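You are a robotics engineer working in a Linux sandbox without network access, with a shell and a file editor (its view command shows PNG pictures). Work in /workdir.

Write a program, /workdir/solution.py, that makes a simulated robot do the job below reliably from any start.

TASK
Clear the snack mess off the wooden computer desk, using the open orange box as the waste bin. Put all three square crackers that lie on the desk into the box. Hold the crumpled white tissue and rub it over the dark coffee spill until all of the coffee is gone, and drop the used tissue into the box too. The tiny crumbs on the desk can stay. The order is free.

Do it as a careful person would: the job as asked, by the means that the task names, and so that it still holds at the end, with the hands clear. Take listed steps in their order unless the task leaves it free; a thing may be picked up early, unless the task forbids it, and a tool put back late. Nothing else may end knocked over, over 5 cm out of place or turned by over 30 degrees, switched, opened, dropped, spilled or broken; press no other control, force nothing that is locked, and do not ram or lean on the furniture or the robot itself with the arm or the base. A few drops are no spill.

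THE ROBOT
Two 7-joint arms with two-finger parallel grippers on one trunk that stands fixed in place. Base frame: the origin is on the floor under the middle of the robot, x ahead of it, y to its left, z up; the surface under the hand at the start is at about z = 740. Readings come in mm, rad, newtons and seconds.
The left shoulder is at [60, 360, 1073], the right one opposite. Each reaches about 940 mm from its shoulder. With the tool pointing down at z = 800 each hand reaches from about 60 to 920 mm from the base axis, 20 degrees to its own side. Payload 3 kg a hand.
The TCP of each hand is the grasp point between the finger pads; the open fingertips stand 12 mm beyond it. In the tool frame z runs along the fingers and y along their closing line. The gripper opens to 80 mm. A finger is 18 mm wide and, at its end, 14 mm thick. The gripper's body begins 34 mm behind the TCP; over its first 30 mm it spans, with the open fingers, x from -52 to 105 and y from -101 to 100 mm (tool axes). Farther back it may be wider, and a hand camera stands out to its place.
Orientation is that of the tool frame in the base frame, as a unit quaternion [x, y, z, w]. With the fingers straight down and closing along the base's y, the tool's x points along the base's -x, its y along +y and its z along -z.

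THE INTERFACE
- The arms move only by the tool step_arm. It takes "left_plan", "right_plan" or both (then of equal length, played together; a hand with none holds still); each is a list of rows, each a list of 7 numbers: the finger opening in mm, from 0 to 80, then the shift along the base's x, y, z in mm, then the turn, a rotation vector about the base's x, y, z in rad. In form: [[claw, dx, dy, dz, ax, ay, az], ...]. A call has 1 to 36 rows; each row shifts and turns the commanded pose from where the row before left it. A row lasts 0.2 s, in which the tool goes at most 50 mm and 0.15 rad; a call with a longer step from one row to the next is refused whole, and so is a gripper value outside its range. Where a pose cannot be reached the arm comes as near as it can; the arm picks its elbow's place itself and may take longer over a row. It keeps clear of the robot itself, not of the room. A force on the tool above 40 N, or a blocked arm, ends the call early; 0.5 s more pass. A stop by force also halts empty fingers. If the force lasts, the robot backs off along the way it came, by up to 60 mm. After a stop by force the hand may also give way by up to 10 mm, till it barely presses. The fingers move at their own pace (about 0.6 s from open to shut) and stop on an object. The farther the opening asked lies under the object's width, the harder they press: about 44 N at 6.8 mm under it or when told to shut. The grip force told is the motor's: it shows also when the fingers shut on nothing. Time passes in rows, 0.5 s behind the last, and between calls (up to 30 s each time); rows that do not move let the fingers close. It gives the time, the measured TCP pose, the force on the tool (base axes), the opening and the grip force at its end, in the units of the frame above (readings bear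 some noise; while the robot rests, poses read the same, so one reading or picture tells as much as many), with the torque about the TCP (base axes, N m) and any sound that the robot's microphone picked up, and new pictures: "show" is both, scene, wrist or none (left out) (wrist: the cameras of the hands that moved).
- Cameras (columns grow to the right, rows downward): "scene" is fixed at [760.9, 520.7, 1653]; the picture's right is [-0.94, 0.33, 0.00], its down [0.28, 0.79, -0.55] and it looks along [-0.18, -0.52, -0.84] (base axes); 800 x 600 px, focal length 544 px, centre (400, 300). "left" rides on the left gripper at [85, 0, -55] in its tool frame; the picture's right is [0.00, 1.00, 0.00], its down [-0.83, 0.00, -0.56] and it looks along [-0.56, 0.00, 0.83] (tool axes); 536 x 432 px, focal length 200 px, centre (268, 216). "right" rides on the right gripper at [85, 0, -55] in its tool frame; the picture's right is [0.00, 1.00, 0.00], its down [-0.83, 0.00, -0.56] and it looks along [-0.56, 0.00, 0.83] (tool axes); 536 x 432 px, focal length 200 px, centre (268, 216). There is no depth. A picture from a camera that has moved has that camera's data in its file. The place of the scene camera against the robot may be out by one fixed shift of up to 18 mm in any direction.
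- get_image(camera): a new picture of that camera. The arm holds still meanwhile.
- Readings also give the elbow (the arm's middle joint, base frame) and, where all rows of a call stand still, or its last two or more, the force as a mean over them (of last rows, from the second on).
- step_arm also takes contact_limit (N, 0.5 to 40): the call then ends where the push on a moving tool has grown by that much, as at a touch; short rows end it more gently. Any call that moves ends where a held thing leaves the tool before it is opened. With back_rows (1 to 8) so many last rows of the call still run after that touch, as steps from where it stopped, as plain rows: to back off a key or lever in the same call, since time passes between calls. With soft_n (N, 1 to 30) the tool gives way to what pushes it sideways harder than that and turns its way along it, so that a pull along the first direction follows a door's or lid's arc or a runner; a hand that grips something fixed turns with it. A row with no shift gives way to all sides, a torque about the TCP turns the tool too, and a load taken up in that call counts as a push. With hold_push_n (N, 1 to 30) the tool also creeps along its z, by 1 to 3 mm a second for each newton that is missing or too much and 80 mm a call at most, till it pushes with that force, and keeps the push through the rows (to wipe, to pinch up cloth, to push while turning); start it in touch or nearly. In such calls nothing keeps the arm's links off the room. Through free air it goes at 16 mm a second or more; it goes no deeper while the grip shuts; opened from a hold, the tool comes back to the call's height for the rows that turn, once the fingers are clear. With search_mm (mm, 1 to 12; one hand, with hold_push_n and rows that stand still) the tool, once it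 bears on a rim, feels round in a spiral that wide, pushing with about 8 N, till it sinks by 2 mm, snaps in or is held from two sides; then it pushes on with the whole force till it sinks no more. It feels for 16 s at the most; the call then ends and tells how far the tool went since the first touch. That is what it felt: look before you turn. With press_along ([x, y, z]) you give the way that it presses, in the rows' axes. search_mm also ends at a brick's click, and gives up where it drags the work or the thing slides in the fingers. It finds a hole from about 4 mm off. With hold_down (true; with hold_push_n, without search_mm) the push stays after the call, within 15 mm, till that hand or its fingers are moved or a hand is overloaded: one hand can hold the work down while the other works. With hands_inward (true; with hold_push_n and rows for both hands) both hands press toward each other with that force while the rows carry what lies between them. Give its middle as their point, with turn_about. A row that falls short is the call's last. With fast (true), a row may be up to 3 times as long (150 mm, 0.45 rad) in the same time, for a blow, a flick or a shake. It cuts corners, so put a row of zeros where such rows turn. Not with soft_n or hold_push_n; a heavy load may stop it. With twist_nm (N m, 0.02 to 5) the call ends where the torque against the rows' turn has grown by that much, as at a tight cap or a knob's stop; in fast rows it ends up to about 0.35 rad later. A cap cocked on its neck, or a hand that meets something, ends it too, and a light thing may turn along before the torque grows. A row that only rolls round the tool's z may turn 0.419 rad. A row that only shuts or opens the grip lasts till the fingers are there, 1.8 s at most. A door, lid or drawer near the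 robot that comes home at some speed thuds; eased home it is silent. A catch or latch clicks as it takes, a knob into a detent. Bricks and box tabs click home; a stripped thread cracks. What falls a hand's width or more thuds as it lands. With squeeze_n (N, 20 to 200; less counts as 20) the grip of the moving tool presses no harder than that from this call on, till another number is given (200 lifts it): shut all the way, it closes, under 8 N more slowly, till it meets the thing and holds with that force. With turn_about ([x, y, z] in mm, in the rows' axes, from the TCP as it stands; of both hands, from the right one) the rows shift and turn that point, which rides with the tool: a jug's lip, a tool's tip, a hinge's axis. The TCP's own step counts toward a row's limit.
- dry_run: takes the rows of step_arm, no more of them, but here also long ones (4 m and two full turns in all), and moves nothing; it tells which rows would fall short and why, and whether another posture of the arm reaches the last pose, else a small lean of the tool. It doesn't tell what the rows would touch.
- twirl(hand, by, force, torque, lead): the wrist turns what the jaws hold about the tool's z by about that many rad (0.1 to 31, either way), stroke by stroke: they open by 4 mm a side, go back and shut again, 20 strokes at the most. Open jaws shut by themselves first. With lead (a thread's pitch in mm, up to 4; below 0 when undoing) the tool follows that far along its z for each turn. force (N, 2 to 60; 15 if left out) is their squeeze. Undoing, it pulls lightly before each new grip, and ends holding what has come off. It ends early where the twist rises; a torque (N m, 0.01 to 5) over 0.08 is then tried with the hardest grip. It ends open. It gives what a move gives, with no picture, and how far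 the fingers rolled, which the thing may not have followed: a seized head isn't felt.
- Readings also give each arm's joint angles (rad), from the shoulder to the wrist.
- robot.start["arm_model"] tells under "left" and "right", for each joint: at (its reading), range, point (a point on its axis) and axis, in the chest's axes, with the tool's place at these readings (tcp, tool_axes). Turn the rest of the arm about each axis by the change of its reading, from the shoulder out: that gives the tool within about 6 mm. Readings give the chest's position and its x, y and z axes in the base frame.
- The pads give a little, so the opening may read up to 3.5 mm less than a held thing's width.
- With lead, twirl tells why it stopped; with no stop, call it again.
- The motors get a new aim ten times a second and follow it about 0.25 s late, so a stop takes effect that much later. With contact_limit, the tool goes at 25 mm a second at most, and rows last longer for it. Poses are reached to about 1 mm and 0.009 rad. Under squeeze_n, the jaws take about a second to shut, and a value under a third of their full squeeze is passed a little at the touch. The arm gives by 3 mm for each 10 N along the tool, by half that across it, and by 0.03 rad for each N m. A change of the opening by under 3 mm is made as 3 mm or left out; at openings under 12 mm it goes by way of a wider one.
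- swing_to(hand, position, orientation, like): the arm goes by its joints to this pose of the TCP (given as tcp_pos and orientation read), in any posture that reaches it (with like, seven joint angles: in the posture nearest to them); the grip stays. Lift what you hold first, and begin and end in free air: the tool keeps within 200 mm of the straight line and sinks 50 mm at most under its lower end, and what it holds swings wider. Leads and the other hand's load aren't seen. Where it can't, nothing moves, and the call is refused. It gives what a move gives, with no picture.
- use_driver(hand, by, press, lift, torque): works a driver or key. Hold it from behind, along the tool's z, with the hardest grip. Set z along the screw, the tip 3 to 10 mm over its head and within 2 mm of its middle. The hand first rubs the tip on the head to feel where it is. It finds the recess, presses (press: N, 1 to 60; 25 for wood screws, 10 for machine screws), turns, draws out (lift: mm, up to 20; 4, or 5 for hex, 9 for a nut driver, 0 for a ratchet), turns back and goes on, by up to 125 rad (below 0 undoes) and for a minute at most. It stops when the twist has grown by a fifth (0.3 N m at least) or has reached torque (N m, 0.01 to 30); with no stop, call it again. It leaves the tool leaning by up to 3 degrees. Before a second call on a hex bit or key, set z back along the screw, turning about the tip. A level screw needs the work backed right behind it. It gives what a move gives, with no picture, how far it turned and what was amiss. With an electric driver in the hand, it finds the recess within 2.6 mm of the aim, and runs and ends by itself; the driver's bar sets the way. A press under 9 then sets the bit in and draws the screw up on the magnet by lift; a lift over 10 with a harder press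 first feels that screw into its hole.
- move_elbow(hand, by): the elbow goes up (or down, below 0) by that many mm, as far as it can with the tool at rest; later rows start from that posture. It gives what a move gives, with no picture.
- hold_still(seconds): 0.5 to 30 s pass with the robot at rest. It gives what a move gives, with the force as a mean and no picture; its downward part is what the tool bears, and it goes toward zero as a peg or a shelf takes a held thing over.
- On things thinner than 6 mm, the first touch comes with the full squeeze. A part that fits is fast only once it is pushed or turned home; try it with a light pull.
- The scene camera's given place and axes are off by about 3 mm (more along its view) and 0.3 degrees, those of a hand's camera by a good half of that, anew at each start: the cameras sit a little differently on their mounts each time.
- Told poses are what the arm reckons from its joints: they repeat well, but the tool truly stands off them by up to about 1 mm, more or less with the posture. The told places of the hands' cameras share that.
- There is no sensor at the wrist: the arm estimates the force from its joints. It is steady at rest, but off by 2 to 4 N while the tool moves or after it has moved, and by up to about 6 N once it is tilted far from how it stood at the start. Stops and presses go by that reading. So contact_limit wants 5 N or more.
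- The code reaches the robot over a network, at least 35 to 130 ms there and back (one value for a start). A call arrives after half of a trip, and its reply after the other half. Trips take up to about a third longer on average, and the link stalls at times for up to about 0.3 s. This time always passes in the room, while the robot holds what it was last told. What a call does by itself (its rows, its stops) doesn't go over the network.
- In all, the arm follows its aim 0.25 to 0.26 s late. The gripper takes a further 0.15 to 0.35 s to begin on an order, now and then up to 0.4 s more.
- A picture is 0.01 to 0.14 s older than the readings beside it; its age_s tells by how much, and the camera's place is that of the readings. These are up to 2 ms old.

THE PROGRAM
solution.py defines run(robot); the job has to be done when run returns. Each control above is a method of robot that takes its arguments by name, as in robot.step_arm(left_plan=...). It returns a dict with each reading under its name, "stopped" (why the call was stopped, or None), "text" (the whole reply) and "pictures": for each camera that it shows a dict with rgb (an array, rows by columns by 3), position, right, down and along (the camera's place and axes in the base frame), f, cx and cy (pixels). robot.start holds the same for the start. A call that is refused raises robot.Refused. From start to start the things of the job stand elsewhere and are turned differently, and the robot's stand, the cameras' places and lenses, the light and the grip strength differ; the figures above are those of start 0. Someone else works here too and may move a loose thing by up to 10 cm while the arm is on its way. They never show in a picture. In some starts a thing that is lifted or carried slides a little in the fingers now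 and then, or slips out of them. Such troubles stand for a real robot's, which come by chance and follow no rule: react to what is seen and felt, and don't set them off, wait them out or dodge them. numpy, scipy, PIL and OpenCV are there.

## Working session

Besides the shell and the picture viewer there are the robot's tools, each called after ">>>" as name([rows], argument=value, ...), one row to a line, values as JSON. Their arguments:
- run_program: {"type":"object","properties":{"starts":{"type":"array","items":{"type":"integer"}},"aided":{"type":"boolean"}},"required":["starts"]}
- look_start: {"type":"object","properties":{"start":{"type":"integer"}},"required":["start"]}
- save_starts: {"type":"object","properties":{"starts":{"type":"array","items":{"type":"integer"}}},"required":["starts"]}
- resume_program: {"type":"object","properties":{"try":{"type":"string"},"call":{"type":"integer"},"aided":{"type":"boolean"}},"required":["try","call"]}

Start 0 reads:
clock: 0.0
left_tcp_pos: [449.4, 315.3, 1095.0]
left_orientation: [-0.001, 1.0, 0.0, 0.0]
left_contact_force: [0.0, 0.0, 0.0]
left_torque: [0.0, 0.0, 0.0]
left_opening: 80.0
left_grip_force: 0.1
left_joint angles: [0.056, -0.499, 0.052, 2.506, 0.028, 1.134, 0.091]
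left_elbow: [-19.2, 360.0, 1390.1]
right_tcp_pos: [601.7, -169.0, 1067.6]
right_orientation: [0.0, 1.0, 0.0, -0.001]
right_contact_force: [0.0, 0.0, 0.0]
right_torque: [0.0, 0.0, 0.0]
right_opening: 80.0
right_grip_force: 0.1
right_joint angles: [0.258, 0.084, 0.082, 1.972, -0.007, 1.087, 0.344]
right_elbow: [163.1, -325.9, 1381.0]
chest position: [-0.1, -0.1, 1073.0]
chest axes: [[1.0, 0.0, 0.0], [0.0, 1.0, 0.0], [0.0, 0.0, 1.0]]
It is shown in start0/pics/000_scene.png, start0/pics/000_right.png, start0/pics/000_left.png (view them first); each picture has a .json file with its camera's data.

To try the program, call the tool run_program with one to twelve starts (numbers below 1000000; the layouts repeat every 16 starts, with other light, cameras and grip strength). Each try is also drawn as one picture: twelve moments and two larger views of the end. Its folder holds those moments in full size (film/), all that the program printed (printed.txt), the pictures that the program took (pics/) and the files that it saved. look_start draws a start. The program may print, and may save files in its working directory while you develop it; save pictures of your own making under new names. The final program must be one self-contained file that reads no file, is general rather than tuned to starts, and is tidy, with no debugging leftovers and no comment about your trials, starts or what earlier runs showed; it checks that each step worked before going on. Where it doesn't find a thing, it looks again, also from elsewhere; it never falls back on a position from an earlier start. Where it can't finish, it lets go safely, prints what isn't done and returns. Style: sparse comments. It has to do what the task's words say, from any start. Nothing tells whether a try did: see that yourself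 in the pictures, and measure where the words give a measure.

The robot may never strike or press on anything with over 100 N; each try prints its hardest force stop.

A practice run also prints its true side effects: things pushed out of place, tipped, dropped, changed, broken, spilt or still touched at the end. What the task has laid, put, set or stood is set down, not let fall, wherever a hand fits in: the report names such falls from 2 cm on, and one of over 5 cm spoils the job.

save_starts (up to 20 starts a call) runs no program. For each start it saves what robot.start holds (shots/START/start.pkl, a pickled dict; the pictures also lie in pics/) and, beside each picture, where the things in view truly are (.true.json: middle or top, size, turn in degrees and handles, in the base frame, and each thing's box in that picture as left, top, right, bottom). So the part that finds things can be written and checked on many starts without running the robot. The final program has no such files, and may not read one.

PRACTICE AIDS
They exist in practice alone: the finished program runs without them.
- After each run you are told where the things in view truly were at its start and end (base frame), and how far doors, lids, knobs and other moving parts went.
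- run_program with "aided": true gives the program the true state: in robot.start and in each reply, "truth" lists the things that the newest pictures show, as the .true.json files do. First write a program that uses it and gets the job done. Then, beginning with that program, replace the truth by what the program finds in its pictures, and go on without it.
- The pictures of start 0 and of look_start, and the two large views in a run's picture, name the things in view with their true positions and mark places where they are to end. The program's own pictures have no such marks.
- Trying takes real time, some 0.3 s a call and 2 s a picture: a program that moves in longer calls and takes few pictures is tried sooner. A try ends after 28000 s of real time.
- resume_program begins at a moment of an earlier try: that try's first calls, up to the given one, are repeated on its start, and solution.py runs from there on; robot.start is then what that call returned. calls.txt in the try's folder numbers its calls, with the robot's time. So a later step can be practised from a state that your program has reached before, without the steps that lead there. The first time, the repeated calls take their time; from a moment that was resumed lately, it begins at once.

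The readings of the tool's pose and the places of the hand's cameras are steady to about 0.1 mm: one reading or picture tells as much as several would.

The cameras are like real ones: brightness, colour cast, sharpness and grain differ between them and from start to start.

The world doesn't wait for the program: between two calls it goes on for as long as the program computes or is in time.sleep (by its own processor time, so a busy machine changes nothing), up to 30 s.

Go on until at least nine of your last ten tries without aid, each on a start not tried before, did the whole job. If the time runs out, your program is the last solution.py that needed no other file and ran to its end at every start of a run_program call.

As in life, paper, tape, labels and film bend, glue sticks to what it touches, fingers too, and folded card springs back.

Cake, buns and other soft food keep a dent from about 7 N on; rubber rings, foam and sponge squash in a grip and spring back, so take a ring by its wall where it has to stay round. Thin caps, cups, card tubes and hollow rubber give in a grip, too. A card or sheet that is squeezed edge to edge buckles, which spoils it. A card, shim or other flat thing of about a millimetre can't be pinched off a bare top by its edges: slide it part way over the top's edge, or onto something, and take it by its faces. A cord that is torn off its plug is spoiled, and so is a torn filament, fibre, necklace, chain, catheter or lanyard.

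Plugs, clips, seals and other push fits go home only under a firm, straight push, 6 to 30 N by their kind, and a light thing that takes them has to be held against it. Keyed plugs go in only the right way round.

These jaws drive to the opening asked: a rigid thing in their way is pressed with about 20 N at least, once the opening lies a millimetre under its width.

```bash
cd /workdir; ls -laR . | head -50; cat start0/pics/*.json; nproc; python3 -V; pip list 2>/dev/null
```

```text
.:
total 16
drwxr-xr-x  4 agent agent 4096 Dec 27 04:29 .
drwxr-xr-x 22 root  root  4096 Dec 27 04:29 ..
drwxr-xr-x  2 agent agent 4096 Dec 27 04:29 pics
drwxr-xr-x  3 agent agent 4096 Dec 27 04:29 start0

./pics:
total 8
drwxr-xr-x 2 agent agent 4096 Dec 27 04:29 .
drwxr-xr-x 4 agent agent 4096 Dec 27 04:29 ..

./start0:
total 12
drwxr-xr-x 3 agent agent 4096 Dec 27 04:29 .
drwxr-xr-x 4 agent agent 4096 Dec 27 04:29 ..
drwxr-xr-x 2 agent agent 4096 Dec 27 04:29 pics

./start0/pics:
total 1244
drwxr-xr-x 2 agent agent   4096 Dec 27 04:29 .
drwxr-xr-x 3 agent agent   4096 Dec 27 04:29 ..
-rw-r--r-- 1 agent agent    192 Jan  1  1970 000_left.json
-rw-r--r-- 1 agent agent 299037 Jan  1  1970 000_left.png
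-rw-r--r-- 1 agent agent    191 Jan  1  1970 000_right.json
-rw-r--r-- 1 agent agent 318372 Jan  1  1970 000_right.png
-rw-r--r-- 1 agent agent    194 Jan  1  1970 000_scene.json
-rw-r--r-- 1 agent agent 630252 Jan  1  1970 000_scene.png
{"position": [364.9, 315.3, 1149.0], "right": [-0.0017, 1.0, 0.0011], "down": [0.8263, 0.0008, 0.5631], "along": [0.5631, 0.0019, -0.8263], "f": 200.3, "cx": 268.0, "cy": 216.0, "age_s": 0.03}{"position": [516.9, -168.6, 1122.8], "right": [-0.001, 1.0, 0.0006], "down": [0.8272, 0.0004, 0.562], "along": [0.562, 0.0011, -0.8272], "f": 200.3, "cx": 268.0, "cy": 216.0, "age_s": 0.016}{"position": [760.9, 520.7, 1653.0], "right": [-0.9442, 0.3293, 0.0], "down": [0.2751, 0.7888, -0.5497], "along": [-0.181, -0.519, -0.8354], "f": 544.3, "cx": 400.0, "cy": 300.0, "age_s": 0.063}2
Python 3.13.15
```

View /workdir/start0/pics/000_scene.png

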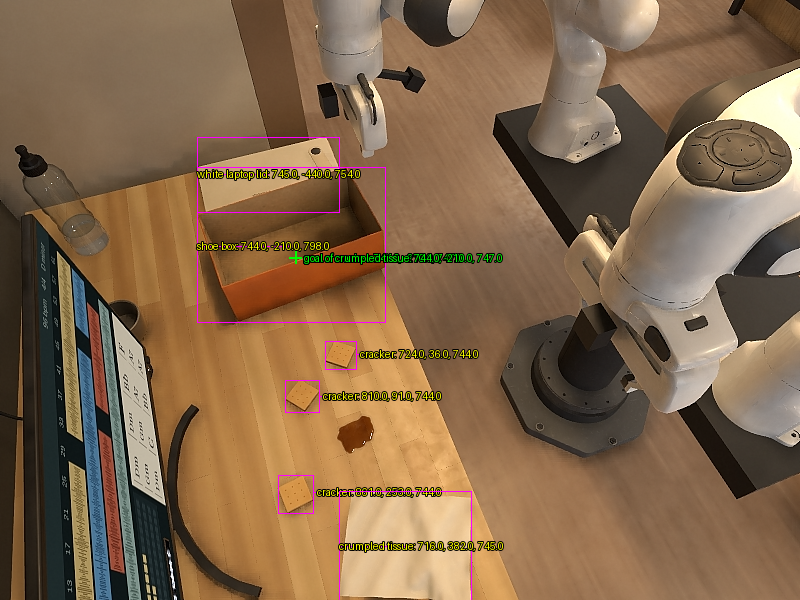

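View /workdir/start0/pics/000_right.png

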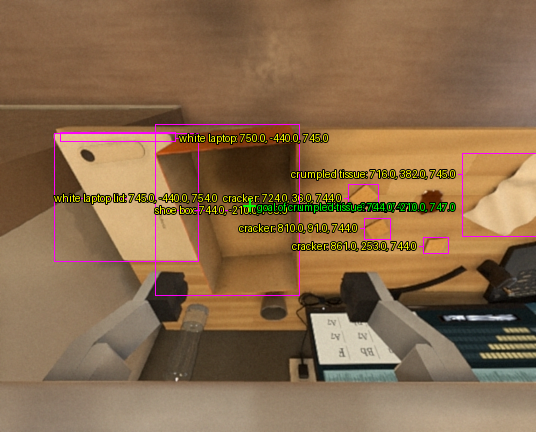

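View /workdir/start0/pics/000_left.png

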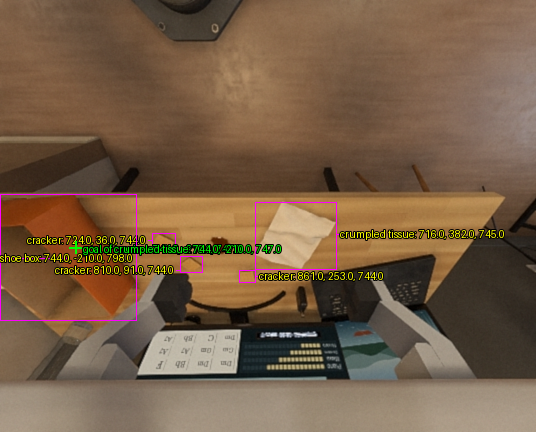

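>>> save_starts(starts=[0,1,2,3,4,5,6,7,8,9,10,11,12,13,14,15])

```text
shots/0: start.pkl, pics/000_scene.true.json, pics/000_right.true.json, pics/000_left.true.json
shots/1: start.pkl, pics/000_scene.true.json, pics/000_right.true.json, pics/000_left.true.json
shots/2: start.pkl, pics/000_scene.true.json, pics/000_right.true.json, pics/000_left.true.json
shots/3: start.pkl, pics/000_scene.true.json, pics/000_right.true.json, pics/000_left.true.json
shots/4: start.pkl, pics/000_scene.true.json, pics/000_right.true.json, pics/000_left.true.json
shots/5: start.pkl, pics/000_scene.true.json, pics/000_right.true.json, pics/000_left.true.json
shots/6: start.pkl, pics/000_scene.true.json, pics/000_right.true.json, pics/000_left.true.json
shots/7: start.pkl, pics/000_scene.true.json, pics/000_right.true.json, pics/000_left.true.json
shots/8: start.pkl, pics/000_scene.true.json, pics/000_right.true.json, pics/000_left.true.json
shots/9: start.pkl, pics/000_scene.true.json, pics/000_right.true.json, pics/000_left.true.json
shots/10: start.pkl, pics/000_scene.true.json, pics/000_right.true.json, pics/000_left.true.json
shots/11: start.pkl, pics/000_scene.true.json, pics/000_right.true.json, pics/000_left.true.json
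shots/12: start.pkl, pics/000_scene.true.json, pics/000_right.true.json, pics/000_left.true.json
shots/13: start.pkl, pics/000_scene.true.json, pics/000_right.true.json, pics/000_left.true.json
shots/14: start.pkl, pics/000_scene.true.json, pics/000_right.true.json, pics/000_left.true.json
shots/15: start.pkl, pics/000_scene.true.json, pics/000_right.true.json, pics/000_left.true.json
```

```bash
cd /workdir; ls shots/0/pics; cat shots/0/pics/000_scene.true.json; echo; cat shots/0/pics/000_left.true.json; python3 -c "
import pickle
s=pickle.load(open('shots/0/start.pkl','rb'))
for k,v in s.items():
    if k!='pictures': print(k,repr(v))
print(s['pictures']['scene'].keys())
"
python3 -c "
from PIL import Image
for c,(w,h) in dict(scene=(800,600),left=(536,432),right=(536,432)).items():
  for p in range(4 if c=='scene' else 2):
    n=2 if c=='scene' else 3
    im=Image.new('RGB',(w*n,h*n))
    for i in range(4 if c=='scene' else 8):
        k=p*(4 if c=='scene' else 8)+i
        im.paste(Image.open(f'shots/{k}/pics/000_{c}.png'),((i%n)*w,(i//n)*h))
    im.save(f'/tmp/m_{c}{p}.png')
"
```

```text
000_left.json
000_left.png
000_left.true.json
000_right.json
000_right.png
000_right.true.json
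000_scene.json
000_scene.png
000_scene.true.json
{"time_s": 0.0, "things": [{"name": "cracker", "centre": [724.0, 36.0, 744.0], "size": [44.0, 44.0, 8.0], "yaw": 141.0, "tilt": 0, "foot_top_z": [740.0, 748.0], "box": [325, 341, 356, 369]}, {"name": "shoe box", "centre": [744.0, -210.0, 798.0], "size": [311.0, 191.0, 116.0], "yaw": 5.0, "tilt": 0, "foot_top_z": [740.0, 856.0], "box": [197, 167, 385, 322]}, {"name": "cracker", "centre": [810.0, 91.0, 744.0], "size": [44.0, 44.0, 8.0], "yaw": -141.0, "tilt": 0, "foot_top_z": [740.0, 748.0], "box": [285, 380, 319, 412]}, {"name": "cracker", "centre": [861.0, 253.0, 744.0], "size": [44.0, 44.0, 8.0], "yaw": 98.0, "tilt": 0, "foot_top_z": [740.0, 748.0], "box": [278, 475, 313, 513]}, {"name": "crumpled tissue", "centre": [716.0, 382.0, 745.0], "corners": [[656.0, 486.0, 747.0], [599.0, 351.0, 742.0], [775.0, 278.0, 741.0], [835.0, 414.0, 740.0]], "top_z": 756.0, "own_corners": [[599.0, 351.0, 742.0], [775.0, 278.0, 741.0], [835.0, 414.0, 740.0], [656.0, 486.0, 747.0]], "lies_open": 0.98, "box": [339, 491, 471, 600]}, {"name": "white laptop lid", "centre": [745.0, -440.0, 754.0], "handles": [[750.0, -338.0, 755.0]], "moves": "turns", "axis": [1.0, 0.0, 0.0], "pivot": [750.0, -540.0, 753.0], "now": -0.0, "shut_open": [0.0, 110.0], "box": [197, 137, 339, 212]}, {"name": "white laptop", "centre": [750.0, -440.0, 745.0], "size": [312.0, 205.0, 10.0], "yaw": 180.0, "tilt": 0, "foot_top_z": [740.0, 750.0]}]}
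{"time_s": 0.0, "things": [{"name": "cracker", "centre": [724.0, 36.0, 744.0], "size": [44.0, 44.0, 8.0], "yaw": 141.0, "tilt": 0, "foot_top_z": [740.0, 748.0], "box": [152, 233, 175, 251]}, {"name": "shoe box", "centre": [744.0, -210.0, 798.0], "size": [311.0, 191.0, 116.0], "yaw": 5.0, "tilt": 0, "foot_top_z": [740.0, 856.0], "box": [0, 194, 136, 320]}, {"name": "cracker", "centre": [810.0, 91.0, 744.0], "size": [44.0, 44.0, 8.0], "yaw": -141.0, "tilt": 0, "foot_top_z": [740.0, 748.0], "box": [180, 256, 202, 272]}, {"name": "cracker", "centre": [861.0, 253.0, 744.0], "size": [44.0, 44.0, 8.0], "yaw": 98.0, "tilt": 0, "foot_top_z": [740.0, 748.0], "box": [239, 270, 255, 282]}, {"name": "crumpled tissue", "centre": [716.0, 382.0, 745.0], "corners": [[656.0, 486.0, 747.0], [599.0, 351.0, 742.0], [775.0, 278.0, 741.0], [835.0, 414.0, 740.0]], "top_z": 756.0, "own_corners": [[599.0, 351.0, 742.0], [775.0, 278.0, 741.0], [835.0, 414.0, 740.0], [656.0, 486.0, 747.0]], "lies_open": 0.98, "box": [255, 202, 336, 269]}, {"name": "white laptop lid", "centre": [745.0, -440.0, 754.0], "handles": [[750.0, -338.0, 755.0]], "moves": "turns", "axis": [1.0, 0.0, 0.0], "pivot": [750.0, -540.0, 753.0], "now": -0.0, "shut_open": [0.0, 110.0]}, {"name": "white laptop", "centre": [750.0, -440.0, 745.0], "size": [312.0, 205.0, 10.0], "yaw": 180.0, "tilt": 0, "foot_top_z": [740.0, 750.0]}]}stopped None
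text 'clock: 0.0\nleft_tcp_pos: [449.4, 315.3, 1095.0]\nleft_orientation: [-0.001, 1.0, 0.0, 0.0]\nleft_contact_force: [0.0, 0.0, 0.0]\nleft_torque: [0.0, 0.0, 0.0]\nleft_opening: 80.0\nleft_grip_force: 0.1\nleft_joint angles: [0.056, -0.499, 0.052, 2.506, 0.028, 1.134, 0.091]\nleft_elbow: [-19.2, 360.0, 1390.1]\nright_tcp_pos: [601.7, -169.0, 1067.6]\nright_orientation: [0.0, 1.0, 0.0, -0.001]\nright_contact_force: [0.0, 0.0, 0.0]\nright_torque: [0.0, 0.0, 0.0]\nright_opening: 80.0\nright_grip_force: 0.1\nright_joint angles: [0.258, 0.084, 0.082, 1.972, -0.007, 1.087, 0.344]\nright_elbow: [163.1, -325.9, 1381.0]\nchest position: [-0.1, -0.1, 1073.0]\nchest axes: [[1.0, 0.0, 0.0], [0.0, 1.0, 0.0], [0.0, 0.0, 1.0]]'
clock 0.0
left_tcp_pos [449.4, 315.3, 1095.0]
left_orientation [-0.001, 1.0, 0.0, 0.0]
left_contact_force [0.0, 0.0, 0.0]
left_torque [0.0, 0.0, 0.0]
left_opening 80.0
left_grip_force 0.1
left_joint angles [0.056, -0.499, 0.052, 2.506, 0.028, 1.134, 0.091]
left_elbow [-19.2, 360.0, 1390.1]
right_tcp_pos [601.7, -169.0, 1067.6]
right_orientation [0.0, 1.0, 0.0, -0.001]
right_contact_force [0.0, 0.0, 0.0]
right_torque [0.0, 0.0, 0.0]
right_opening 80.0
right_grip_force 0.1
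right_joint angles [0.258, 0.084, 0.082, 1.972, -0.007, 1.087, 0.344]
right_elbow [163.1, -325.9, 1381.0]
chest position [-0.1, -0.1, 1073.0]
chest axes [[1.0, 0.0, 0.0], [0.0, 1.0, 0.0], [0.0, 0.0, 1.0]]
arm_model {'left': {'at': [0.0562, -0.49934, 0.05219, 2.50664, 0.0274, 1.13377, 0.09163], 'range': [[-2.86234, 2.86234], [-1.72788, 1.72788], [-2.86234, 2.86234], [0.10472, 3.03687], [-2.86234, 2.86234], [-0.57596, 3.12414], [-3.64774, 2.07694]], 'point': [[60.0, 360.0, 0.0], [60.0, 360.0, 0.0], [-91.1, 368.5, 277.4], [-19.1, 360.1, 316.9], [361.9, 323.4, 229.1], [361.9, 323.4, 229.1], [449.6, 315.4, 122.1]], 'axis': [[0.0, 0.0, -1.0], [0.0562, 0.9984, 0.0], [0.4781, -0.0269, -0.8779], [0.1017, 0.9945, 0.025], [-0.9024, 0.0817, 0.4231], [0.0902, 0.9959, 0.0001], [-0.0002, -0.0001, 1.0]], 'slides': [False, False, False, False, False, False, False], 'tcp': [449.6, 315.4, 22.1], 'tool_axes': [[-1.0, -0.0013, -0.0001], [-0.0013, 1.0, 0.0001], [0.0002, 0.0001, -1.0]]}, 'right': {'at': [0.25883, 0.08412, 0.08221, 1.9724, -0.0075, 1.08699, 0.34383], 'range': [[-2.86234, 2.86234], [-1.72788, 1.72788], [-2.86234, 2.86234], [0.10472, 3.03687], [-2.86234, 2.86234], [-0.57596, 3.12414], [-3.64774, 2.07694]], 'point': [[60.0, -360.0, 0.0], [60.0, -360.0, 0.0], [85.7, -353.2, 314.9], [163.1, -325.7, 308.0], [519.3, -198.6, 201.8], [519.3, -198.6, 201.8], [601.9, -168.9, 94.7]], 'axis': [[0.0, 0.0, 1.0], [-0.256, 0.9667, 0.0], [0.0812, 0.0215, 0.9965], [-0.3342, 0.9425, 0.0069], [0.8326, 0.2987, -0.4665], [-0.3376, 0.9413, 0.0002], [-0.0015, -0.0004, -1.0]], 'slides': [False, False, False, False, False, False, False], 'tcp': [601.8, -169.0, -5.3], 'tool_axes': [[-1.0, -0.0005, 0.0015], [-0.0005, 1.0, -0.0004], [-0.0015, -0.0004, -1.0]]}}
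dict_keys(['position', 'right', 'down', 'along', 'f', 'cx', 'cy', 'age_s', 'rgb'])
```

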